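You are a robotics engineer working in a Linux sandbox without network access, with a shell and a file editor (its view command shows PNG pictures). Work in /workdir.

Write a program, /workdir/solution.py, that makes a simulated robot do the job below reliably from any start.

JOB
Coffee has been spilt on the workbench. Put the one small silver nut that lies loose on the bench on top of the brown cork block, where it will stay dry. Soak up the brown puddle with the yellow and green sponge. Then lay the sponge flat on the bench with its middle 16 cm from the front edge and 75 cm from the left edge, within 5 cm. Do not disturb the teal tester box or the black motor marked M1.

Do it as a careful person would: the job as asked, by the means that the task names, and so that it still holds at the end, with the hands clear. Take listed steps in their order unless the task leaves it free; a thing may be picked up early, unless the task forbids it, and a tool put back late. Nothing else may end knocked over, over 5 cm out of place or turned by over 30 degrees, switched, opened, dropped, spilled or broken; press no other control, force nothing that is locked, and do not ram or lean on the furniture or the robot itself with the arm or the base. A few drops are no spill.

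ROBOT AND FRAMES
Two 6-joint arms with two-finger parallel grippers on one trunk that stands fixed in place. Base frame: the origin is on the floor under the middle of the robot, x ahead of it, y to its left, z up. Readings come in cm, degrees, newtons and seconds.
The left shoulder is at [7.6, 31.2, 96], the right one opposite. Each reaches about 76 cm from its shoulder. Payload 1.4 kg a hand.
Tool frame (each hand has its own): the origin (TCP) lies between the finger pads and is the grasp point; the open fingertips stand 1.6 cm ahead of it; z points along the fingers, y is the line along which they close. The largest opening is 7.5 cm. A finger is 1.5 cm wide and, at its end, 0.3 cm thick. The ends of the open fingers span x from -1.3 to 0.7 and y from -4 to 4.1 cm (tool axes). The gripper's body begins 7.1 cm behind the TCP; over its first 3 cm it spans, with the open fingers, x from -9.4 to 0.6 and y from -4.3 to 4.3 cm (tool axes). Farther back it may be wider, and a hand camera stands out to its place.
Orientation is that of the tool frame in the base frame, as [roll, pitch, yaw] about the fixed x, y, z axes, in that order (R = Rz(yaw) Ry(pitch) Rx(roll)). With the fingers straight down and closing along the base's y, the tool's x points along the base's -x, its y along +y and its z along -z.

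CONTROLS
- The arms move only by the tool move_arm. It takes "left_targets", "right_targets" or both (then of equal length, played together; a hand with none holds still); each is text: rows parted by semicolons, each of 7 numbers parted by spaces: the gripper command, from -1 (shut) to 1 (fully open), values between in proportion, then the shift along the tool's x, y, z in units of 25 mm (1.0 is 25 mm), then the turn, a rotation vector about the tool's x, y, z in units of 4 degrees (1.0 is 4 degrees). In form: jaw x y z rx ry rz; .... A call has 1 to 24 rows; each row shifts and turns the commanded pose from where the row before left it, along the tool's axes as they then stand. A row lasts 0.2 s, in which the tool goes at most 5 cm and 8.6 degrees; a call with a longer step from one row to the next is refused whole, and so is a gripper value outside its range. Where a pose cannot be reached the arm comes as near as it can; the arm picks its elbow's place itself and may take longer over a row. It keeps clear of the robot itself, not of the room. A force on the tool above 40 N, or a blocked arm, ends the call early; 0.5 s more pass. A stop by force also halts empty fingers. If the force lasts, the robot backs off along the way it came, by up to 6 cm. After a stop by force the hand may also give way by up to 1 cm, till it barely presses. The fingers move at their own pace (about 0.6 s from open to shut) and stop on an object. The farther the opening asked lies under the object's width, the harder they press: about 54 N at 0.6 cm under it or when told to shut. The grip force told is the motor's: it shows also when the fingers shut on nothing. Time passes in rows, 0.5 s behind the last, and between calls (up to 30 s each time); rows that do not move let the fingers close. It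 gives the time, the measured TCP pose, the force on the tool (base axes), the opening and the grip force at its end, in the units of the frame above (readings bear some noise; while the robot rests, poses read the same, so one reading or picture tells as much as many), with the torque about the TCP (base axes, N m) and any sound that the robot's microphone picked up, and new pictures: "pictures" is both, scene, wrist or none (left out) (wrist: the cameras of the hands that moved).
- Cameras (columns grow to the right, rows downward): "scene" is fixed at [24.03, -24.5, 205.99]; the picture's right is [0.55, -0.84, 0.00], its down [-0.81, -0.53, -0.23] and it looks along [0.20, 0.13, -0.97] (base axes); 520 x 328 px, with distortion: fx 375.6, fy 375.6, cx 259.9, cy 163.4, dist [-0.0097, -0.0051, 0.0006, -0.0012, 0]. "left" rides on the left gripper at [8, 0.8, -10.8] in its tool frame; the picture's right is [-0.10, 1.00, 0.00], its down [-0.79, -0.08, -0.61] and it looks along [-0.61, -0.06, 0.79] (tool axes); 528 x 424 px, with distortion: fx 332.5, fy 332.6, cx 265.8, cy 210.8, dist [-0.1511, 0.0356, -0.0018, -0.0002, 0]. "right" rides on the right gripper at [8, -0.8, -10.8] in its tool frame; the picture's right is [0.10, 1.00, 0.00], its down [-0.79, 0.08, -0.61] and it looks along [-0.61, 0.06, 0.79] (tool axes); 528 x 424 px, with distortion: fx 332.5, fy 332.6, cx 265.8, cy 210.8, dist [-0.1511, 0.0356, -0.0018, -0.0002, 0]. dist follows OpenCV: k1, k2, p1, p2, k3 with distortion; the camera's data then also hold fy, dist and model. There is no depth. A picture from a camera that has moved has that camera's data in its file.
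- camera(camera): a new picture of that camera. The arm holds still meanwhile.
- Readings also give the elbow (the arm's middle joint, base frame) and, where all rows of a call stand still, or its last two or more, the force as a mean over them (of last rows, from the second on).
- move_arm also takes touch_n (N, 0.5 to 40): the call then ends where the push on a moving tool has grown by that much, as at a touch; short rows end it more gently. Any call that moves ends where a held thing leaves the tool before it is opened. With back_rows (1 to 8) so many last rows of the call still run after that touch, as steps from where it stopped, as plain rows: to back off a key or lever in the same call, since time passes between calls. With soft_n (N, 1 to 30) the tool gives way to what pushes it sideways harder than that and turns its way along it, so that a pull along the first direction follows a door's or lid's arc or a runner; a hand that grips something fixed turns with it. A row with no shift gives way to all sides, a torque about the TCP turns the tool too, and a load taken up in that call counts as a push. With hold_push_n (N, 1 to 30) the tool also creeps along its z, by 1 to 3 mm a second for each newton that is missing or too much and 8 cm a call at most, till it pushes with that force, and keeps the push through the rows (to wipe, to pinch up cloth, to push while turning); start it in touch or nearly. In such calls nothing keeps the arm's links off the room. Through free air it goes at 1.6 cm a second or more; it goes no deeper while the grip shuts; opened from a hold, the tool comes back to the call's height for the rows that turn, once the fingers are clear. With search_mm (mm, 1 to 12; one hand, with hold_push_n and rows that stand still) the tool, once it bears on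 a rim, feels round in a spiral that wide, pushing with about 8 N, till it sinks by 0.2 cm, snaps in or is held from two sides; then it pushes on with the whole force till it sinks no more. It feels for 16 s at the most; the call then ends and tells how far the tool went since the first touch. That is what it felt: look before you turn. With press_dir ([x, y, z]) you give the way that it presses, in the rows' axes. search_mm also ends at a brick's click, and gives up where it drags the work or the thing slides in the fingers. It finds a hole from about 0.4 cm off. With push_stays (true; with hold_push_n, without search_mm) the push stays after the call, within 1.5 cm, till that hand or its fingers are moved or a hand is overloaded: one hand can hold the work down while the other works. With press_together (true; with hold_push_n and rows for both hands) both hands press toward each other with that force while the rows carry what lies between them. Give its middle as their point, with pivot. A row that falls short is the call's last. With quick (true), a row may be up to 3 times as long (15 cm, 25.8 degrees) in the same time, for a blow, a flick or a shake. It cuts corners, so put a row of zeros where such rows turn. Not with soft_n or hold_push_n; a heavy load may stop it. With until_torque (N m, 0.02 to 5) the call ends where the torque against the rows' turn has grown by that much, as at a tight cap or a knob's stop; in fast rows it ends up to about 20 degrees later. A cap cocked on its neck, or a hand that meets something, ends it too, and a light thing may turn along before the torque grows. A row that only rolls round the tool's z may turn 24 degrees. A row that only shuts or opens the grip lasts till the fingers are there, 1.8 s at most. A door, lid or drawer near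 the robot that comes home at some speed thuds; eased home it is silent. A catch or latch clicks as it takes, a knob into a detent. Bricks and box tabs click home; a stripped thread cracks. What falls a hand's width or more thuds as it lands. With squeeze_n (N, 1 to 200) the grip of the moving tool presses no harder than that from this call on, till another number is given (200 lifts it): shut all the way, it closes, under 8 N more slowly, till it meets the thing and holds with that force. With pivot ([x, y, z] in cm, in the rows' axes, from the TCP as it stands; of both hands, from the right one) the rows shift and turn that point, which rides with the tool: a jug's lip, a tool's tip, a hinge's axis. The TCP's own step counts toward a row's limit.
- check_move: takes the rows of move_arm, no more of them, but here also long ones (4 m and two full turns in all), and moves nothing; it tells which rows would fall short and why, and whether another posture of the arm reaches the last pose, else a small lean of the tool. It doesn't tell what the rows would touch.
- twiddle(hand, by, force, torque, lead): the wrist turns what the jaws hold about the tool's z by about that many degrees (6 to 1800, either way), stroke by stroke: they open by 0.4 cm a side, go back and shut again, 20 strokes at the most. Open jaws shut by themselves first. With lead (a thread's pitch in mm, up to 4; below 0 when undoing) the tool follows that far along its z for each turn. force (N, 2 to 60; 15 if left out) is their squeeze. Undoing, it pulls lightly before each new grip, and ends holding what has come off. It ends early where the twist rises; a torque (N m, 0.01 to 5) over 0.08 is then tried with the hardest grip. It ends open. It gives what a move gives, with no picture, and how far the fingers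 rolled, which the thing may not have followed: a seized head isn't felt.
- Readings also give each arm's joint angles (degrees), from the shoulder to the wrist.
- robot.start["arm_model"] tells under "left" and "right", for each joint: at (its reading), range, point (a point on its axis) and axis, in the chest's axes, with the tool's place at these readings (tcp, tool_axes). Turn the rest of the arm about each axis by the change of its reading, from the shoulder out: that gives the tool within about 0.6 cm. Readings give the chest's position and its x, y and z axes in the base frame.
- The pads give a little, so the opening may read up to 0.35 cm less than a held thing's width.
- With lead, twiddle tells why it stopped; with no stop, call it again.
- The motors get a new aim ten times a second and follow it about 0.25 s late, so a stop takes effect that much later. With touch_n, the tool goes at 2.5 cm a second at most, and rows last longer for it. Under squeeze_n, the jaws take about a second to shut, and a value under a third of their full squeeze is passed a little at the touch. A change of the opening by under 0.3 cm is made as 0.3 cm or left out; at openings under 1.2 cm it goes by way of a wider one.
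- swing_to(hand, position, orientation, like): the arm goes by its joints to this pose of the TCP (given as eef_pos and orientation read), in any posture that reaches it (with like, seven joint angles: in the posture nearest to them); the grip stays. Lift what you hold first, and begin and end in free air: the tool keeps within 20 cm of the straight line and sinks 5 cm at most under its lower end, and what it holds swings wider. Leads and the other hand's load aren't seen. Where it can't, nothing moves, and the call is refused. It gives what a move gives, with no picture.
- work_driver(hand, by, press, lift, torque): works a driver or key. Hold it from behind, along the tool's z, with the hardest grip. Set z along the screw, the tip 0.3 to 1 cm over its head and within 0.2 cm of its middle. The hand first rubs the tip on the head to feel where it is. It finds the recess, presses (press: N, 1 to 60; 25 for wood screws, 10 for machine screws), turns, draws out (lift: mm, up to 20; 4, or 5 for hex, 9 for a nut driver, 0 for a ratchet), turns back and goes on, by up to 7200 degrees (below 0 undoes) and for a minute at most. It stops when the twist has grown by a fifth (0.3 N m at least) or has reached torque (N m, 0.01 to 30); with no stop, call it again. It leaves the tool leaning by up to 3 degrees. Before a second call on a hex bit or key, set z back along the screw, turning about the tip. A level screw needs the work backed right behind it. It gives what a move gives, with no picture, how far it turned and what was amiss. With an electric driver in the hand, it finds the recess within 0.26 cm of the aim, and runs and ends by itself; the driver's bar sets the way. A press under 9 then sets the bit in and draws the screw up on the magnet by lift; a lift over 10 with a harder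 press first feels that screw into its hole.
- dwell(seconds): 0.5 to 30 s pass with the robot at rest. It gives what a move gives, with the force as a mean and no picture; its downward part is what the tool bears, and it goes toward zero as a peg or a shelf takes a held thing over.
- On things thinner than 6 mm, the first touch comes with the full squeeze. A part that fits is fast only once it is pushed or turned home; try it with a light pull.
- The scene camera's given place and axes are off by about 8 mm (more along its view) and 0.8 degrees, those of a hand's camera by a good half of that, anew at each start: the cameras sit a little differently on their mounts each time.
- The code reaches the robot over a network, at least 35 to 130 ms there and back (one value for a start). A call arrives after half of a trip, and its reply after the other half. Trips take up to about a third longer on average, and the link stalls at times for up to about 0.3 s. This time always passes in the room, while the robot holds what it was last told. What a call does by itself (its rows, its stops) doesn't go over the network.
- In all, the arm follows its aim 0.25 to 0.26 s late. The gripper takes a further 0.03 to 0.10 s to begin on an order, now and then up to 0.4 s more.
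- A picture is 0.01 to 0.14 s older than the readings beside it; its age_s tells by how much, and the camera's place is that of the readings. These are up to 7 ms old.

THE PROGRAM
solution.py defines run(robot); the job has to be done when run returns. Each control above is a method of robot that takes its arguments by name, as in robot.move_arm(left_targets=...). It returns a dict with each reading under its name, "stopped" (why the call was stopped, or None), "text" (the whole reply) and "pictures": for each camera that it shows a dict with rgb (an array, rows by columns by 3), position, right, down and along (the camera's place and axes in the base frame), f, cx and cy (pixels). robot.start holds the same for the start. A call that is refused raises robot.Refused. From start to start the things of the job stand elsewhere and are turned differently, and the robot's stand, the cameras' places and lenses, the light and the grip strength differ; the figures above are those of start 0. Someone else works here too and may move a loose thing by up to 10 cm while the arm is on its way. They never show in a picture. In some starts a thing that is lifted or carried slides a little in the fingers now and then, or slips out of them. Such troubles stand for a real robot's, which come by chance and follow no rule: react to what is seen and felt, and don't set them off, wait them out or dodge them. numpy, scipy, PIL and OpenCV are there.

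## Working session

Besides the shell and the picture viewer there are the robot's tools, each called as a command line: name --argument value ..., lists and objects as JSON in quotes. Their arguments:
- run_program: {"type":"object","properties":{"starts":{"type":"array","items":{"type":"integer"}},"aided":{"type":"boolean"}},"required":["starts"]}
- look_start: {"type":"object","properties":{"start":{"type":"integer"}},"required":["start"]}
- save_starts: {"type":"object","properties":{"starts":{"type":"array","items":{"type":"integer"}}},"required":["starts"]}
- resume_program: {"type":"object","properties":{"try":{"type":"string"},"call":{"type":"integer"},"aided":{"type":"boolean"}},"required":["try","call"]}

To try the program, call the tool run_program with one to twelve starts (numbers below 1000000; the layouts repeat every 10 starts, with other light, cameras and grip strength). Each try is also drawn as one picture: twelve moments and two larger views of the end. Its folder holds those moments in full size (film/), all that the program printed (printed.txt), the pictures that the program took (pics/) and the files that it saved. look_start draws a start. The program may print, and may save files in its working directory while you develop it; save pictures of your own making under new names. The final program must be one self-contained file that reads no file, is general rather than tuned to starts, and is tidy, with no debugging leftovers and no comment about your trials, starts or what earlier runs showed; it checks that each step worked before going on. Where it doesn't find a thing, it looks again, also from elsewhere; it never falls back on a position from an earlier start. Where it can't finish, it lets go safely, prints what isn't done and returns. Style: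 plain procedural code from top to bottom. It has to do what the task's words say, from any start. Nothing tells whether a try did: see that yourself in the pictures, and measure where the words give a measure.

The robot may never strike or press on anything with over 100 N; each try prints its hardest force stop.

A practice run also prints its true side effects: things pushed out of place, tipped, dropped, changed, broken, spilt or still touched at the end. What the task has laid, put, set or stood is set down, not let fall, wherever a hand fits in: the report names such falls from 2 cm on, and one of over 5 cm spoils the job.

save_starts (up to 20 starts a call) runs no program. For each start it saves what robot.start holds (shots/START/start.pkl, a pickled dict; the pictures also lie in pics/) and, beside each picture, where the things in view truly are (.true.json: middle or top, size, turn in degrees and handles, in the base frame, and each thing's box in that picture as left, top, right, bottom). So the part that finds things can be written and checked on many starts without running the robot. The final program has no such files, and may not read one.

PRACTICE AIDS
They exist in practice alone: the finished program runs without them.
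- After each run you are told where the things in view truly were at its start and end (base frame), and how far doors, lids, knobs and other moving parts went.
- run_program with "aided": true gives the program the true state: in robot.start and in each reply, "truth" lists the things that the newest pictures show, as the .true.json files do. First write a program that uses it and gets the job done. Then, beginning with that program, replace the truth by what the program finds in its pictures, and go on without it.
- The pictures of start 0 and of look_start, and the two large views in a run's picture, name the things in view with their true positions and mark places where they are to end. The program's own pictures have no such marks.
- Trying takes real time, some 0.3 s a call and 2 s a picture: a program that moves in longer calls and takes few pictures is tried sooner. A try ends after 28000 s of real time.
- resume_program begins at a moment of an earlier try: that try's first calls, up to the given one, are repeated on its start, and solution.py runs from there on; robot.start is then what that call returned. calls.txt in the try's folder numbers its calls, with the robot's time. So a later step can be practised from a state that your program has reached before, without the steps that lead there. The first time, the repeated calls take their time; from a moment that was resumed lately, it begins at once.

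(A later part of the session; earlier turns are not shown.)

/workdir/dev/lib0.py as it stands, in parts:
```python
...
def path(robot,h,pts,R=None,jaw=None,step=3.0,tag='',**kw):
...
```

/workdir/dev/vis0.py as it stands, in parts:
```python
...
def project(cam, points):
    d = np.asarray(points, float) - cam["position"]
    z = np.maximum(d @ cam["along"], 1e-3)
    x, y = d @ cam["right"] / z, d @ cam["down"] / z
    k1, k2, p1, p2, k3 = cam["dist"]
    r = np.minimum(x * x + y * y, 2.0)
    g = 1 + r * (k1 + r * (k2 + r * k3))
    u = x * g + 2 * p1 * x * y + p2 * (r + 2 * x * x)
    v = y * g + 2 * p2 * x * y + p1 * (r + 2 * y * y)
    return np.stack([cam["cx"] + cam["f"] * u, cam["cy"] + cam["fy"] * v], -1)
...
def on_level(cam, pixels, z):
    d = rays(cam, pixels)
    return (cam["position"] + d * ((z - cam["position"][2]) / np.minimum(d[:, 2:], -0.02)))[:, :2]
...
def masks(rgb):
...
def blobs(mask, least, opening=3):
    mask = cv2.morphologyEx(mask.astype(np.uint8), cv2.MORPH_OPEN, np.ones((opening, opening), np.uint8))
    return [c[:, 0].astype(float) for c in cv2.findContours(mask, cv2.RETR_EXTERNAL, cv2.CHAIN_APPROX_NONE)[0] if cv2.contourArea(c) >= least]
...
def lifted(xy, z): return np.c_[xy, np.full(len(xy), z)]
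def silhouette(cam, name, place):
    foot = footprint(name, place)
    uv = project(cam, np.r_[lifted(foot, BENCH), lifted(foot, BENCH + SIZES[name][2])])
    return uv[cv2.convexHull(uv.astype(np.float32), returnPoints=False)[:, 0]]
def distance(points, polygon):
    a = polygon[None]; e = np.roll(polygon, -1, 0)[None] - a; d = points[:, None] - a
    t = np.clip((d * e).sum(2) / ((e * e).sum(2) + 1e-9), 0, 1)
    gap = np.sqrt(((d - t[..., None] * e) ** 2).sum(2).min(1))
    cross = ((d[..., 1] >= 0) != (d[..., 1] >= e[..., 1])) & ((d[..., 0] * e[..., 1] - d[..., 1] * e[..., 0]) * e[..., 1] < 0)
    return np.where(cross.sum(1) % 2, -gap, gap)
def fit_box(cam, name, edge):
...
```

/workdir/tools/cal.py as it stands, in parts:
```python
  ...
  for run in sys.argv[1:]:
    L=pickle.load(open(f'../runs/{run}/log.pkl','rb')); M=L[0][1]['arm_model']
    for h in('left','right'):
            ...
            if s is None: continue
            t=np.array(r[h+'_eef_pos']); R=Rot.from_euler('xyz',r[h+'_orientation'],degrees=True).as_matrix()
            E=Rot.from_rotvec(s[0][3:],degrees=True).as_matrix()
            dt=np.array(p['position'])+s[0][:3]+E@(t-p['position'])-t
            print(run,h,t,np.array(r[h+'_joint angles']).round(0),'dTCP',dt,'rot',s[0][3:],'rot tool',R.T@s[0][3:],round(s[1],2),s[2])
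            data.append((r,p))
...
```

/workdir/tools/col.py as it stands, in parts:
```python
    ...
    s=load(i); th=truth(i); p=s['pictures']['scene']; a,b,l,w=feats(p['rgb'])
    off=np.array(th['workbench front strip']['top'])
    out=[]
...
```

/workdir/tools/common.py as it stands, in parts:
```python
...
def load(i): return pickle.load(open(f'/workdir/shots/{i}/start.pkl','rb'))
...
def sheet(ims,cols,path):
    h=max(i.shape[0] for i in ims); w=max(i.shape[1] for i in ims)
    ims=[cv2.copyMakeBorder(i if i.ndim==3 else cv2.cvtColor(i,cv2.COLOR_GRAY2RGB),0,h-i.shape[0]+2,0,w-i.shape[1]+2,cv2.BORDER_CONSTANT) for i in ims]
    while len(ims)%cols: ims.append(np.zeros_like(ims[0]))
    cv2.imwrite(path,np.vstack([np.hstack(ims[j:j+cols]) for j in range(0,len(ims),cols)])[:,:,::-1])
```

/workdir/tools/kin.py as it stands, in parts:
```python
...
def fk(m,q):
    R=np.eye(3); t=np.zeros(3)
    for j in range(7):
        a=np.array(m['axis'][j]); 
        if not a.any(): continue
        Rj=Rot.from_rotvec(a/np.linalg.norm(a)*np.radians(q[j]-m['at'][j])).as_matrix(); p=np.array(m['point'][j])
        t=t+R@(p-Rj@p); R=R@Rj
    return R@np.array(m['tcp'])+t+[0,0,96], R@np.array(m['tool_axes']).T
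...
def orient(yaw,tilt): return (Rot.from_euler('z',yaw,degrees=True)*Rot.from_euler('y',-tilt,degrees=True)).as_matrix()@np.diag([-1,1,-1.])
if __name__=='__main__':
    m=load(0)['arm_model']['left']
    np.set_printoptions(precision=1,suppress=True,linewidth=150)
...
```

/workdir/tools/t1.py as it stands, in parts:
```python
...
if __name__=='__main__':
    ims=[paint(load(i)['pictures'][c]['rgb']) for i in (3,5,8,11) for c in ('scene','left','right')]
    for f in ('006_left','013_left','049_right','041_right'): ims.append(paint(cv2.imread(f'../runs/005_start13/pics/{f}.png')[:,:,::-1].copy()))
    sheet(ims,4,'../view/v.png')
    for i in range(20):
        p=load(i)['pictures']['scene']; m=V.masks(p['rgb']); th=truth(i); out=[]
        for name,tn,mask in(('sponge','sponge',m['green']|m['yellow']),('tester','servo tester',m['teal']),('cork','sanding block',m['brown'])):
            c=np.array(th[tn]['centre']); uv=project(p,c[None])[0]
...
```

View /workdir/view/v.png

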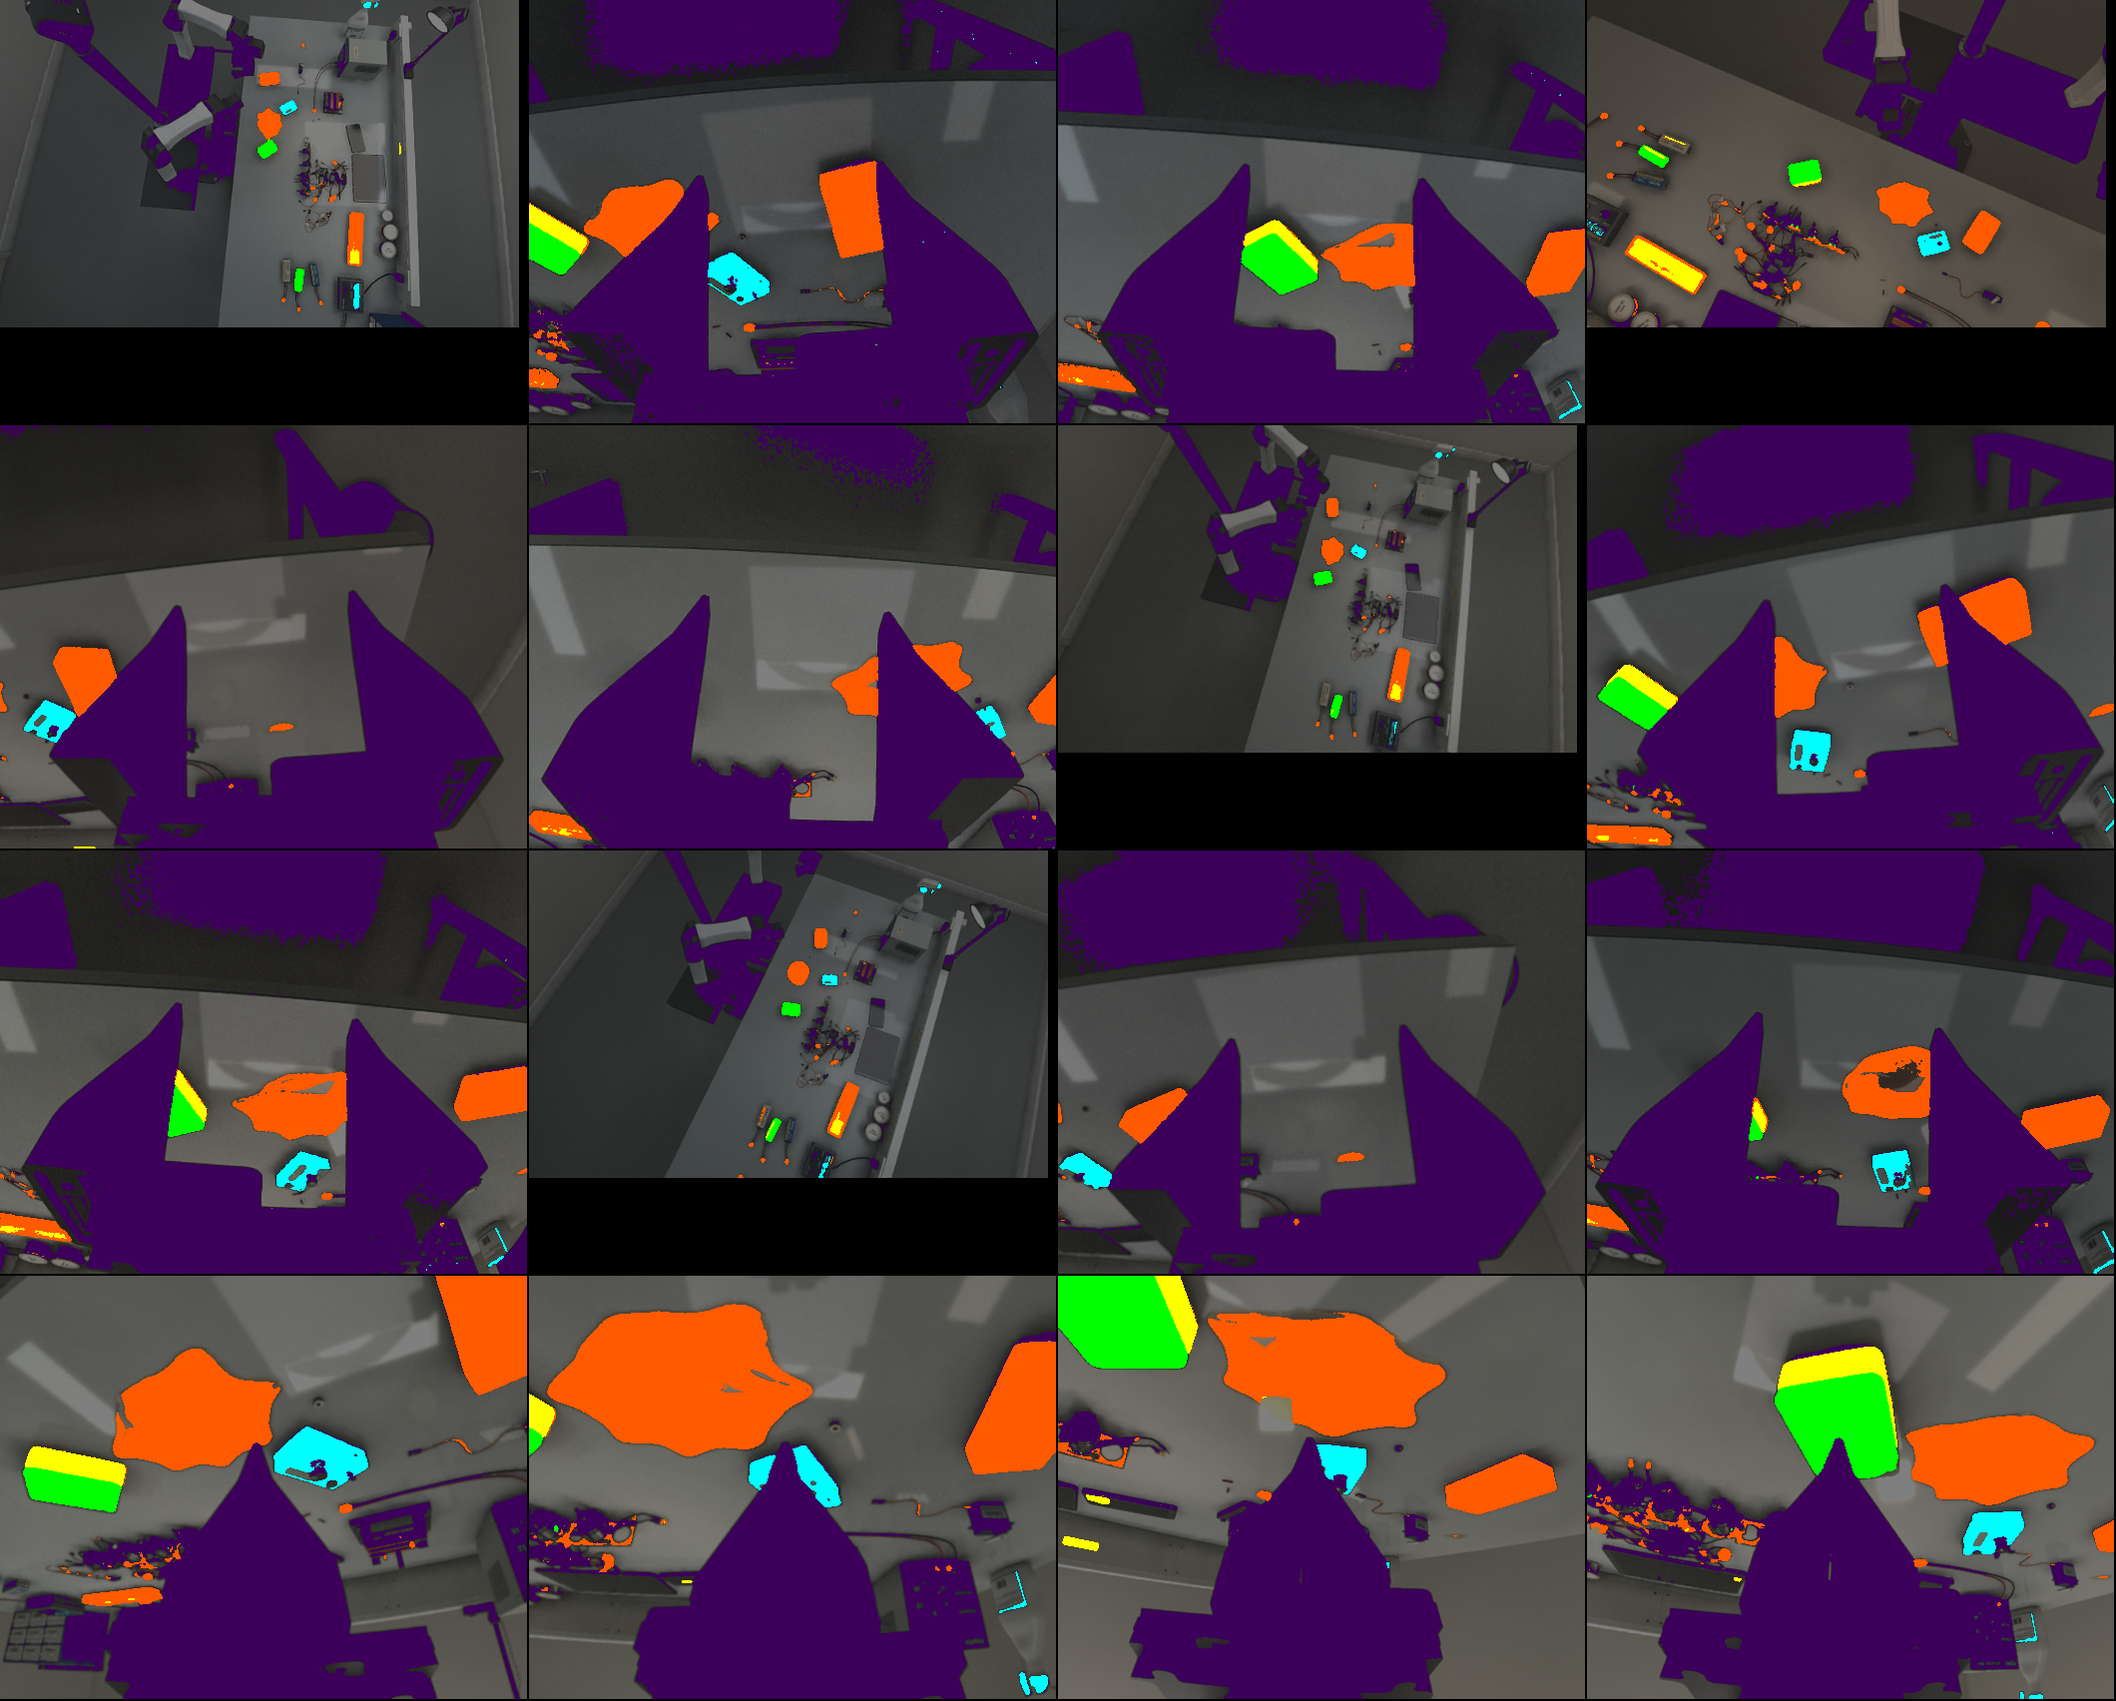

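```bash
cd /workdir/tools; cat > cal2.py <<'E'
from kin import *
sys.path.insert(0,'../dev'); import vis0 as V
np.set_printoptions(precision=2,suppress=True,linewidth=190)
def dense(poly,step=1.):
    out=[]
    for a,b in zip(poly,np.roll(poly,-1,0)):
        n=max(int(np.linalg.norm(b-a)/step),1); out+=[a+(b-a)*i/n for i in range(n)]
    return np.array(out)
def world(s):
    p=s['pictures']['scene']; m=V.masks(p['rgb']); th={t['name']:t for t in s['truth']}
    c=np.array(th['sponge']['corners']); e=max([c[1]-c[0],c[2]-c[1]],key=lambda v:np.hypot(*v[:2])); th['sponge']['yaw']=np.degrees(np.arctan2(e[1],e[0]))
    W={}; A=[];B=[]
    for name,tn,mask in(('sponge','sponge',m['green']|m['yellow']),('tester','servo tester',m['teal']),('cork','sanding block',m['brown'])):
        c=np.array(th[tn]['centre']); uv=project(p,c[None])[0]
        e=min(V.blobs(mask,20),key=lambda e:np.linalg.norm(e.mean(0)-uv)); e=dense(cv2.convexHull(e.astype(np.float32))[:,0].astype(float))
        x,rms=V.fit_box(p,name,e); W[name]=np.r_[c[:2],th[tn]['yaw']]
        print(name,x-np.r_[W[name],0],rms)
        if name!='tester': A.append(complex(*x[:2])); B.append(complex(*c[:2]))
    uv=project(p,(np.array(th['workbench front strip']['top'])+[3.5,30,0])[None])[0]
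    e=min(V.blobs(m['brown'],200),key=lambda e:np.linalg.norm(e.mean(0)-uv))
    z=V.on_level(p,e,80)@[1,1j]; z=B[0]+(z-A[0])*(B[1]-B[0])/(A[1]-A[0]); 
    from scipy.ndimage import gaussian_filter1d
    W['puddle']=gaussian_filter1d(np.c_[z.real,z.imag],1,axis=0,mode='wrap')[::2]
    return W
def sil(cam,W,n): return V.project(cam,V.lifted(W[n],80)) if n=='puddle' else V.silhouette(cam,n,W[n])
def edges(cam,W):
    m=V.masks(cam['rgb']); bad=cv2.dilate(np.pad(m['dark'],1,constant_values=1).astype(np.uint8),np.ones((9,9),np.uint8))[1:-1,1:-1]
    out={}
    for mask,names in((m['green']|m['yellow'],['sponge']),(m['teal'],['tester']),(m['brown'],['cork','puddle'])):
        for e in V.blobs(mask,300,5):
            d=[np.median(V.distance(e[::5],sil(cam,W,n))) for n in names]; k=int(np.argmin(d))
            if d[k]>35: continue
            if names[k]!='puddle':
                e=e[np.abs(V.distance(e,cv2.convexHull(e.astype(np.float32))[:,0].astype(float)))<1.5]
            e=e[bad[e[:,1].astype(int),e[:,0].astype(int)]==0][::5]
            if len(e): out[names[k]]=np.r_[out.get(names[k],np.zeros((0,2))),e]
    return out
def resid(cam,W,E): return np.concatenate([V.distance(e,sil(cam,W,n)) for n,e in E.items()])
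def moved(p,t,x):
    R=Rot.from_rotvec(x[3:],degrees=True).as_matrix(); q=dict(p); q['position']=t+x[:3]+R@(np.array(p['position'])-t)
    for k in('right','down','along'): q[k]=R@np.array(p[k])
    return q
def draw(cam,W,E):
    im=cam['rgb'].copy()
    for n in W: cv2.polylines(im,[np.clip(sil(cam,W,n),-2000,2000).round().astype(np.int32)],True,(255,0,255))
    for e in E.values():
        for u,v in e.astype(int): im[v,u]=(0,0,255)
    return im
if __name__=='__main__':
  ims=[]; ALL={}
  for run in sys.argv[1:]:
    L=pickle.load(open(f'../runs/{run}/log.pkl','rb')); M=L[0][1]['arm_model']; W=world(L[0][1])
    for h in('left','right'):
        data=[]
        for tag,r in L:
            if tag!=h: continue
            p=r['pictures'][h]; E=edges(p,W)
            t=np.array(r[h+'_eef_pos']); R=Rot.from_euler('xyz',r[h+'_orientation'],degrees=True).as_matrix()
            x=np.zeros(6)
            for fs in(10,1.5):
                s=least_squares(lambda x:np.r_[resid(moved(p,t,x),W,E),x/[1,1,1,4,4,4]],x,loss='soft_l1' if fs>5 else 'cauchy',f_scale=fs,x_scale=[1,1,1,3,3,3]); x=s.x
            print(run,h,t,np.array(r[h+'_joint angles']).round(0),'dTCP',x[:3],'rot',x[3:],'tool',R.T@x[3:],round(np.median(np.abs(s.fun)),2),list(E))
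            data.append((r,p,E,x)); ims.append(draw(moved(p,t,x),W,E))
        def cam(x,r,p):
            q=np.array(r[h+'_joint angles']); t0,R0=fk(M[h],q); dq=np.zeros(7); dq[[0,1,3,4,5,6]]=x[:6]; t1,R1=fk(M[h],q+dq)
            Em=Rot.from_rotvec(x[9:12],degrees=True).as_matrix(); c=dict(p)
            c['position']=t1+R1@(R0.T@(np.array(p['position'])-t0)+x[6:9])
            for k in('right','down','along'): c[k]=R1@Em@R0.T@np.array(p[k])
            return c
        s=least_squares(lambda x:np.concatenate([resid(cam(x,r,p),W,E) for r,p,E,_ in data]+[x[:6]/3,x[6:9]/.3,x[9:]/.5]),np.zeros(12),loss='soft_l1',max_nfev=30)
        print('   fit',s.x,[round(float(np.median(np.abs(resid(cam(s.x,r,p),W,E)))),1) for r,p,E,_ in data])
        ALL[run,h]=(M[h],W,data)
  pickle.dump(ALL,open('cal2.pkl','wb'))
  sheet([cv2.resize(i,None,fx=.75,fy=.75,interpolation=cv2.INTER_AREA) for i in ims[-26:-1]],5,'../view/v.png')
E
time python3 cal2.py 005_start5 005_start1 005_start13
```

```text
sponge [-1.94  0.05 -1.03  0.49] 0.31068984928476245
tester [ -2.22   0.37 178.42  -0.14] 0.337308919299777
cork [-2.38  0.47  0.91  0.11] 0.3147539452111662
005_start5 left [37.96 15.04 97.02] [25. 13.  0. 91. 60. 91.  5.] dTCP [-0.44 -1.23  1.23] rot [-2.4  -4.98  1.18] tool [ 0.24 -5.5  -1.26] 0.65 ['sponge', 'tester', 'puddle', 'cork']
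005_start5 left [42.04 15.14 91.72] [23. 18.  0. 97. 45. 91.  2.] dTCP [-0.44 -1.03  1.27] rot [-2.22 -5.12  0.87] tool [ 0.02 -5.56 -0.97] 0.55 ['sponge', 'tester', 'puddle', 'cork']
005_start5 left [45.26 11.79 89.03] [25. 28.  0. 89. 42. 92.  5.] dTCP [-0.41 -0.88  1.13] rot [-2.48 -4.99  1.03] tool [ 0.24 -5.54 -1.17] 0.83 ['sponge', 'tester', 'puddle', 'cork']
005_start5 left [45.08 11.92 89.02] [ 24.  30.   0.  87.  47.  78. -35.] dTCP [-0.33 -1.07  0.99] rot [-1.92 -5.36  1.06] tool [-3.83 -4.34  0.26] 0.81 ['sponge', 'tester', 'puddle']
005_start5 left [45.02 12.07 88.93] [ 26.  30.   0.  87.  47. 102.  34.] dTCP [-0.25 -0.81  1.03] rot [-3.04 -4.7   0.33] tool [ 3.48 -4.09 -1.6 ] 0.97 ['tester', 'cork', 'puddle']
005_start5 left [45.21 -0.13 90.17] [38. 33.  0. 82. 34. 91.  2.] dTCP [-0.41 -1.17  0.87] rot [-4.07 -4.43  0.57] tool [ 0.38 -5.96 -0.89] 0.74 ['sponge', 'tester', 'puddle']
005_start5 left [47.93 -4.09 88.94] [40. 46.  0. 64. 41. 92.  4.] dTCP [-0.69 -1.06  0.74] rot [-4.64 -4.86  0.53] tool [ 0.62 -6.65 -0.98] 0.63 ['sponge', 'puddle']
005_start5 left [45.    0.03 89.86] [38. 33.  0. 83. 35. 91.  2.] dTCP [-0.48 -1.45  0.77] rot [-4.01 -4.47  0.27] tool [ 0.49 -5.96 -0.58] 0.78 ['sponge', 'tester', 'puddle']
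005_start5 left [41.75  4.26 89.83] [36. 22.  0. 99. 29. 90.  1.] dTCP [-0.58 -1.33  0.79] rot [-4.04 -5.35  0.4 ] tool [ 0.01 -6.7  -0.44] 0.9 ['sponge', 'tester', 'puddle']
005_start5 left [44.96 -0.03 89.89] [38. 33.  0. 83. 34. 92.  2.] dTCP [-0.35 -1.23  0.85] rot [-4.15 -4.36  0.45] tool [ 0.53 -5.95 -0.86] 0.77 ['sponge', 'tester', 'puddle']
005_start5 left [42.08 19.87 92.07] [16. 24.  0. 88. 58. 90.  1.] dTCP [-0.32 -0.94  1.01] rot [-1.03 -5.29  1.2 ] tool [-0.59 -5.37 -1.13] 0.59 ['tester', 'puddle', 'cork']
005_start5 left [41.94 20.08 92.09] [ 15.   3.   0. 120.  23.  90.   0.] dTCP [-0.89 -0.64  1.91] rot [-1.67 -5.92  0.89] tool [-0.44 -6.15 -0.77] 0.45 ['tester', 'puddle', 'cork']
005_start5 left [42.02 10.   91.99] [ 32.  35.   0.  72.  70.  86. -57.] dTCP [-0.2  -1.51 -0.32] rot [-3.87 -5.66  1.2 ] tool [-5.74 -3.88 -0.71] 0.83 ['sponge', 'tester', 'puddle']
   fit [ 1.87 -0.3  -1.08 -1.28  0.84  1.47  1.35  0.52  0.16  0.84 -3.23 -0.78] [1.3, 1.4, 1.4, 2.7, 2.5, 1.3, 1.3, 1.7, 2.3, 1.2, 2.1, 4.0, 2.1]
005_start5 right [ 37.97 -14.87  97.  ] [25. 14.  0. 91. 61. 91.  5.] dTCP [ 0.12 -1.23 -1.09] rot [ 0.43  3.53 -1.13] tool [-1.29  3.16  1.5 ] 0.61 ['sponge', 'tester', 'cork', 'puddle']
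005_start5 right [ 41.91 -15.01  91.74] [23. 18.  0. 98. 44. 91.  3.] dTCP [ 0.14 -0.75 -1.08] rot [ 0.22  3.92 -1.31] tool [-1.01  3.62  1.74] 0.75 ['sponge', 'tester', 'cork', 'puddle']
005_start5 right [ 45.24 -11.82  89.04] [25. 29.  0. 89. 42. 92.  5.] dTCP [ 0.17 -1.22 -0.99] rot [ 0.32  4.76 -1.73] tool [-1.23  4.36  2.28] 1.12 ['sponge', 'tester', 'cork', 'puddle']
005_start5 right [ 45.01 -11.96  89.04] [ 24.  30.   0.  87.  47.  79. -35.] dTCP [ 0.3  -0.19 -1.81] rot [ 1.04  3.67 -0.61] tool [-3.28  0.92  1.82] 0.61 ['cork', 'puddle']
005_start5 right [ 45.02 -11.99  89.07] [ 26.  29.   0.  88.  46. 102.  34.] dTCP [ 0.2  -0.79 -1.33] rot [-0.81  2.73 -2.01] tool [1.87 2.55 1.46] 0.86 ['sponge', 'puddle']
005_start5 right [44.98  0.07 89.89] [38. 33.  0. 82. 35. 92.  3.] dTCP [ 0.77 -1.46 -1.89] rot [ 0.02  3.95 -0.37] tool [-1.79  3.23  1.46] 0.81 ['tester', 'cork', 'puddle']
005_start5 right [48.04  4.11 88.92] [39. 46.  0. 64. 41. 92.  4.] dTCP [ 0.89 -1.5  -1.77] rot [ 0.13  4.06 -0.08] tool [-2.09  3.23  1.3 ] 0.97 ['tester', 'cork', 'puddle']
005_start5 right [45.   -0.18 89.71] [38. 33.  0. 83. 34. 92.  2.] dTCP [ 0.56 -1.22 -1.99] rot [-0.02  4.   -0.1 ] tool [-1.92  3.3   1.19] 0.8 ['tester', 'cork', 'puddle']
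005_start5 right [42.04 -4.07 89.99] [36. 22.  0. 98. 29. 90.  1.] dTCP [ 0.47 -1.2  -1.96] rot [ 0.05  3.48 -0.4 ] tool [-1.56  2.82  1.37] 0.7 ['tester', 'cork', 'puddle']
005_start5 right [45.01  0.03 89.99] [38. 33.  0. 82. 35. 91.  2.] dTCP [ 0.79 -1.42 -1.86] rot [ 0.04  4.17 -0.28] tool [-1.97  3.38  1.46] 0.89 ['tester', 'cork', 'puddle']
005_start5 right [ 41.82 -20.07  91.87] [16. 24.  0. 89. 58. 90.  0.] dTCP [ 0.12 -0.46 -0.75] rot [ 0.45  4.38 -1.6 ] tool [-1.31  4.11  1.82] 0.55 ['sponge', 'tester', 'puddle']
005_start5 right [ 42.13 -19.99  92.37] [ 16.   2.   0. 120.  22.  90.   1.] dTCP [ 0.41 -0.46 -1.49] rot [ 1.01  3.93 -0.29] tool [-1.45  3.54  1.4 ] 0.8 ['sponge', 'tester', 'puddle']
005_start5 right [42.05 -9.92 92.03] [ 32.  35.   0.  71.  71.  86. -57.] dTCP [ 0.54 -1.05 -1.38] rot [ 0.5   5.11 -1.83] tool [-4.93 -0.51  2.28] 0.87 ['tester', 'cork', 'puddle']
   fit [-2.59  2.47  0.42 -0.02 -2.39 -0.63 -0.71  0.36 -0.89  0.14  1.25  0.21] [2.0, 0.9, 1.8, 2.5, 2.6, 1.8, 2.6, 3.1, 2.6, 1.7, 1.6, 1.1, 1.3]
sponge [ -0.08   0.33 181.72   0.44] 0.2313690469180655
tester [-0.37  0.51  2.29 -0.61] 0.17410481279564574
cork [ -0.63   0.31 181.43  -0.03] 0.3865568215341255
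005_start1 left [38.07 15.06 96.8 ] [25. 14.  0. 91. 61. 92.  5.] dTCP [-0.43  0.07  0.85] rot [-0.3   1.1  -0.94] tool [0.87 0.93 0.75] 0.74 ['sponge', 'puddle', 'cork']
005_start1 left [42.   15.04 91.76] [23. 18.  0. 98. 44. 91.  2.] dTCP [-0.83  0.09  0.67] rot [ 0.05 -0.16 -0.74] tool [ 0.16 -0.13  0.73] 0.55 ['sponge', 'tester', 'puddle', 'cork']
005_start1 left [45.01 11.97 88.88] [25. 28.  0. 90. 42. 92.  5.] dTCP [-0.39  0.42  0.43] rot [-0.36  0.64 -1.3 ] tool [0.97 0.48 1.03] 0.92 ['sponge', 'tester', 'puddle', 'cork']
005_start1 left [45.17 11.83 89.07] [ 24.  30.   0.  87.  47.  78. -35.] dTCP [-0.06  0.48  0.52] rot [ 0.2   0.33 -0.9 ] tool [0.49 0.33 0.78] 0.75 ['sponge', 'tester', 'puddle', 'cork']
005_start1 left [45.06 12.   89.02] [ 26.  30.   0.  87.  47. 101.  34.] dTCP [-1.1  -0.15  0.4 ] rot [ 0.05 -0.73 -0.85] tool [ 0.36 -0.73  0.77] 0.5 ['tester', 'cork', 'puddle']
005_start1 left [45.2  -0.15 90.14] [38. 33.  0. 82. 34. 92.  3.] dTCP [-0.75  0.77 -0.33] rot [-0.98 -1.74 -1.1 ] tool [ 0.39 -1.99  1.04] 0.93 ['sponge', 'tester', 'puddle']
005_start1 left [47.88 -4.11 89.01] [40. 46.  0. 64. 41. 92.  4.] dTCP [-0.93  0.66  0.01] rot [-0.41 -1.2  -0.74] tool [ 0.06 -1.21  0.82] 1.17 ['sponge', 'tester', 'puddle']
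005_start1 left [45.03  0.15 89.69] [38. 33.  0. 83. 34. 92.  2.] dTCP [-0.86  0.57 -0.39] rot [-1.01 -1.64 -1.42] tool [ 0.6  -1.92  1.28] 0.95 ['sponge', 'tester', 'puddle']
005_start1 left [41.89  4.08 90.17] [36. 22.  0. 98. 30. 90.  1.] dTCP [-0.19  0.77 -0.31] rot [-1.78  0.63 -2.17] tool [ 2.66 -0.5   0.97] 1.35 ['sponge', 'tester', 'puddle']
005_start1 left [45.13  0.03 90.02] [38. 33.  0. 83. 34. 91.  2.] dTCP [-0.75  0.78 -0.33] rot [-1.36 -2.11 -1.3 ] tool [ 0.56 -2.51  1.18] 0.63 ['sponge', 'tester', 'puddle']
005_start1 left [41.88 19.98 92.01] [16. 24.  0. 89. 58. 90.  0.] dTCP [-0.71 -0.21  0.8 ] rot [-0.05 -0.27 -0.47] tool [ 0.06 -0.27  0.47] 0.5 ['sponge', 'tester', 'puddle', 'cork']
005_start1 left [41.92 19.97 91.89] [ 16.   3.   0. 120.  22.  90.   0.] dTCP [-1.36  0.24  0.54] rot [ 0.38 -1.15 -1.15] tool [ 0.12 -1.01  1.33] 0.55 ['sponge', 'tester', 'puddle', 'cork']
005_start1 left [42.02  9.97 92.03] [ 33.  35.   0.  71.  71.  86. -57.] dTCP [ 0.29  0.14 -0.51] rot [-1.56 -0.28 -0.5 ] tool [-0.24 -1.56  0.52] 0.6 ['sponge', 'tester', 'puddle']
   fit [ 0.    1.44 -0.77 -0.15 -0.76 -1.23  0.56  0.35 -1.33  0.33 -0.22 -0.21] [1.4, 1.0, 1.2, 2.0, 1.1, 1.9, 1.9, 2.5, 2.4, 1.6, 1.4, 1.5, 2.2]
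005_start1 right [ 38.06 -14.99  97.03] [25. 13.  0. 91. 60. 91.  5.] dTCP [ 1.01  0.15 -0.58] rot [0.95 0.63 0.54] tool [-1.22  0.27 -0.23] 0.92 ['sponge', 'tester', 'cork', 'puddle']
005_start1 right [ 42.09 -15.01  91.96] [23. 18.  0. 97. 45. 91.  2.] dTCP [ 0.84  0.44 -0.52] rot [0.74 0.42 0.86] tool [-1.08  0.13 -0.52] 0.82 ['sponge', 'tester', 'cork', 'puddle']
005_start1 right [ 45.25 -11.94  89.08] [25. 28.  0. 89. 42. 91.  5.] dTCP [ 0.87  0.35 -0.37] rot [0.01 1.89 0.24] tool [-0.69  1.78  0.01] 0.97 ['sponge', 'tester', 'cork', 'puddle']
005_start1 right [ 44.98 -12.01  88.98] [ 24.  30.   0.  87.  47.  78. -35.] dTCP [ 0.25  0.66 -0.51] rot [0.28 0.99 0.22] tool [-1.02  0.25  0.13] 0.68 ['sponge', 'tester', 'cork', 'puddle']
005_start1 right [ 44.95 -12.06  88.92] [ 26.  30.   0.  87.  47. 102.  34.] dTCP [ 0.64  0.37 -0.25] rot [-0.21  0.91  0.22] tool [ 0.27  0.85 -0.33] 0.69 ['sponge', 'tester', 'puddle']
005_start1 right [45.17  0.13 90.05] [38. 33.  0. 82. 34. 91.  2.] dTCP [ 0.34  0.09 -0.51] rot [ 1.   -0.22  0.16] tool [-0.67 -0.75  0.21] 0.9 ['tester', 'cork', 'puddle']
005_start1 right [48.05  4.06 88.88] [39. 46.  0. 64. 41. 92.  4.] dTCP [ 0.05  0.24 -0.68] rot [ 1.13 -1.8   0.12] tool [ 0.03 -2.13 -0.15] 0.58 ['tester', 'cork', 'puddle']
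005_start1 right [44.89 -0.05 89.8 ] [38. 33.  0. 83. 34. 92.  3.] dTCP [ 0.17  0.54 -0.83] rot [ 1.06 -0.9   0.49] tool [-0.55 -1.35 -0.24] 0.82 ['tester', 'cork', 'puddle']
005_start1 right [41.96 -4.09 90.07] [36. 22.  0. 98. 30. 90.  0.] dTCP [ 0.6   0.62 -0.92] rot [ 1.21 -0.32  0.71] tool [-1.05 -0.95 -0.22] 0.63 ['tester', 'cork', 'puddle']
005_start1 right [44.97 -0.   90.07] [38. 32.  0. 83. 34. 91.  2.] dTCP [ 0.21  0.38 -0.79] rot [ 1.15 -1.37  0.09] tool [-0.19 -1.78 -0.01] 0.74 ['tester', 'cork', 'puddle']
005_start1 right [ 42.02 -20.07  92.02] [16. 24.  0. 88. 58. 90.  1.] dTCP [ 1.27  0.5  -0.74] rot [0.51 1.94 1.74] tool [-1.27  1.74 -1.55] 0.7 ['sponge', 'tester', 'puddle']
005_start1 right [ 41.89 -20.06  91.87] [ 15.   3.   0. 120.  22.  90.   0.] dTCP [ 1.33  0.33 -0.29] rot [0.85 1.09 2.44] tool [-2.3   0.84 -1.37] 0.69 ['sponge', 'tester', 'puddle']
005_start1 right [42.   -9.99 91.97] [ 32.  35.   0.  72.  71.  86. -57.] dTCP [-0.49  0.92 -1.54] rot [ 0.67 -1.17 -0.25] tool [ 1.19 -0.67  0.15] 0.52 ['tester', 'puddle']
   fit [-0.96  0.75 -0.12 -0.22 -1.24 -0.75 -0.5   0.51  0.21  0.22 -0.29 -0.36] [1.5, 1.2, 1.6, 2.5, 1.6, 2.7, 2.6, 4.7, 1.3, 2.1, 2.8, 1.2, 1.6]
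sponge [ -1.51  -1.24 181.8    0.34] 0.21523321011464655
tester [-1.99 -1.18  1.1  -0.38] 0.32370495272869954
cork [ -2.15  -1.46 180.32  -0.22] 0.4615735694658608
005_start13 left [37.96 14.95 96.83] [25. 14.  0. 91. 60. 92.  5.] dTCP [ 0.16 -0.4   0.85] rot [ 0.27 -2.12  1.23] tool [-1.26 -1.89 -0.94] 0.71 ['sponge', 'tester', 'puddle', 'cork']
005_start13 left [42.16 15.11 92.  ] [23. 18.  0. 97. 45. 91.  2.] dTCP [ 0.16 -0.3   0.94] rot [ 0.03 -1.93  0.75] tool [-0.9  -1.8  -0.47] 1.15 ['sponge', 'tester', 'puddle', 'cork']
005_start13 left [45.06 12.   88.85] [25. 28.  0. 90. 42. 91.  5.] dTCP [ 0.46 -0.12 -0.16] rot [-2.17 -3.12 -0.23] tool [ 1.   -3.67 -0.1 ] 1.04 ['sponge', 'tester', 'puddle']
005_start13 left [45.08 11.85 89.12] [ 24.  30.   0.  87.  47.  78. -35.] dTCP [ 0.29 -0.99  0.18] rot [-0.13 -2.94  0.92] tool [-2.65 -1.57 -0.01] 0.66 ['sponge', 'tester', 'puddle']
005_start13 left [44.85 12.03 88.92] [ 26.  30.   0.  88.  47. 102.  34.] dTCP [ 0.21 -0.36  0.69] rot [ 0.5  -1.51  1.64] tool [-0.78 -1.57 -1.47] 0.88 ['sponge', 'tester', 'cork', 'puddle']
005_start13 left [45.16 -0.05 90.06] [38. 33.  0. 82. 35. 92.  3.] dTCP [0.02 0.09 0.37] rot [-2.48 -3.03  0.45] tool [ 0.04 -3.9  -0.54] 0.56 ['sponge', 'tester', 'puddle']
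005_start13 left [47.96 -4.17 88.9 ] [40. 46.  0. 64. 40. 92.  4.] dTCP [ 0.07 -0.07  0.65] rot [-1.68 -1.45  0.71] tool [ 0.12 -2.15 -0.88] 0.91 ['sponge', 'puddle']
005_start13 left [44.84  0.11 89.72] [38. 33.  0. 83. 35. 92.  3.] dTCP [-0.17 -0.09  0.28] rot [-2.58 -3.26  0.11] tool [ 0.17 -4.15 -0.22] 0.56 ['sponge', 'tester', 'puddle']
005_start13 left [41.89  4.11 89.9 ] [36. 22.  0. 99. 29. 90.  1.] dTCP [ 0.08  0.52 -0.12] rot [-3.88 -3.98 -1.18] tool [ 1.37 -5.49  0.58] 1.13 ['sponge', 'tester', 'puddle']
005_start13 left [44.97 -0.05 90.02] [38. 33.  0. 82. 35. 92.  3.] dTCP [0.04 0.09 0.35] rot [-2.62 -3.04  0.3 ] tool [ 0.21 -4.   -0.46] 0.57 ['sponge', 'tester', 'puddle']
005_start13 left [41.97 20.04 91.95] [16. 24.  0. 88. 58. 90.  1.] dTCP [ 0.32 -0.39  0.85] rot [ 0.8  -1.49  0.91] tool [-1.29 -1.23 -0.71] 0.73 ['sponge', 'puddle', 'cork']
005_start13 left [41.91 20.11 92.3 ] [ 15.   2.   0. 120.  22.  90.   0.] dTCP [-0.26 -0.33  1.3 ] rot [ 0.36 -2.04  1.33] tool [-1.48 -1.88 -0.57] 0.66 ['sponge', 'tester', 'puddle', 'cork']
005_start13 left [41.93 10.05 91.94] [ 32.  35.   0.  72.  70.  86. -57.] dTCP [ 0.7  -0.57  0.04] rot [-1.89 -1.09  0.34] tool [-1.11 -1.89 -0.24] 0.93 ['sponge', 'tester', 'puddle']
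   fit [ 0.83  0.46 -0.9  -0.17  0.72  1.42  0.1   0.49 -0.45  0.   -1.05  0.04] [1.1, 1.3, 1.9, 2.0, 1.5, 1.5, 1.5, 1.5, 1.7, 1.6, 1.0, 1.8, 1.7]
005_start13 right [ 38.06 -14.93  97.09] [25. 13.  0. 91. 60. 91.  5.] dTCP [-0.02  0.41  0.17] rot [ 1.79 -0.8   1.8 ] tool [-1.84 -1.36 -1.37] 0.61 ['sponge', 'tester', 'cork', 'puddle']
005_start13 right [ 42.19 -15.05  91.98] [23. 18.  0. 97. 44. 91.  2.] dTCP [-0.04  0.91  0.39] rot [ 0.84 -0.85  1.88] tool [-1.12 -1.1  -1.58] 0.65 ['sponge', 'tester', 'cork', 'puddle']
005_start13 right [ 45.14 -12.03  88.86] [25. 28.  0. 90. 42. 92.  4.] dTCP [0.01 0.63 0.5 ] rot [ 0.89 -0.59  1.62] tool [-1.15 -0.86 -1.31] 0.77 ['sponge', 'tester', 'cork', 'puddle']
005_start13 right [ 45.13 -12.03  88.97] [ 24.  30.   0.  87.  47.  78. -35.] dTCP [-0.4   0.62  0.34] rot [ 0.82 -0.77  1.95] tool [-0.43 -1.1  -1.92] 0.76 ['sponge', 'cork', 'puddle']
005_start13 right [ 45.09 -12.    89.12] [ 26.  30.   0.  86.  47. 102.  34.] dTCP [0.3  0.71 0.48] rot [ 0.56 -1.07  1.3 ] tool [-1.13 -0.96 -0.97] 0.9 ['sponge', 'tester', 'puddle']
005_start13 right [45.12  0.2  90.  ] [38. 33.  0. 82. 34. 91.  3.] dTCP [-0.55 -0.16  0.72] rot [ 0.86 -0.26  1.8 ] tool [-1.39 -0.7  -1.28] 1.29 ['sponge', 'tester', 'cork', 'puddle']
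005_start13 right [48.08  4.12 88.98] [39. 46.  0. 63. 41. 92.  4.] dTCP [-0.38  0.02  0.34] rot [1.55 0.08 2.06] tool [-2.16 -0.83 -1.13] 0.72 ['sponge', 'tester', 'cork', 'puddle']
005_start13 right [44.94  0.01 89.73] [38. 33.  0. 83. 34. 92.  2.] dTCP [-0.89  0.05  0.61] rot [ 0.76 -0.64  2.05] tool [-1.24 -0.97 -1.65] 1.21 ['sponge', 'tester', 'cork', 'puddle']
005_start13 right [42.07 -3.94 90.07] [36. 22.  0. 98. 29. 90.  1.] dTCP [-0.31  0.08  0.48] rot [ 1.06 -0.58  2.54] tool [-1.74 -1.08 -1.92] 0.94 ['sponge', 'tester', 'cork', 'puddle']
005_start13 right [45.01 -0.07 89.95] [38. 33.  0. 83. 34. 91.  2.] dTCP [-0.64 -0.14  0.73] rot [ 0.97 -0.42  1.82] tool [-1.39 -0.89 -1.3 ] 1.29 ['sponge', 'tester', 'cork', 'puddle']
005_start13 right [ 42.21 -19.96  92.1 ] [16. 24.  0. 88. 58. 90.  0.] dTCP [0.31 1.01 0.23] rot [ 1.18 -0.89  1.91] tool [-1.23 -1.17 -1.72] 0.48 ['sponge', 'tester', 'puddle']
005_start13 right [ 42.   -20.    92.01] [ 16.   3.   0. 120.  22.  90.   0.] dTCP [-0.21  0.83  0.56] rot [ 0.37 -1.21  2.08] tool [-1.24 -1.27 -1.68] 0.52 ['sponge', 'tester', 'puddle']
005_start13 right [ 41.94 -10.    92.05] [ 33.  35.   0.  72.  70.  86. -57.] dTCP [-0.14  0.4   0.15] rot [1.29 0.92 1.01] tool [-1.   -1.3  -0.92] 0.62 ['sponge', 'tester', 'puddle']
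   fit [-0.41  0.74  0.23 -0.8  -0.62 -1.15 -0.05  0.63 -1.37 -0.68 -0.63 -0.18] [1.0, 0.9, 1.2, 1.8, 1.9, 1.6, 1.6, 1.8, 1.2, 1.7, 1.5, 1.2, 1.5]
real	0m27.556s
user	0m32.373s
sys	0m0.536s
```

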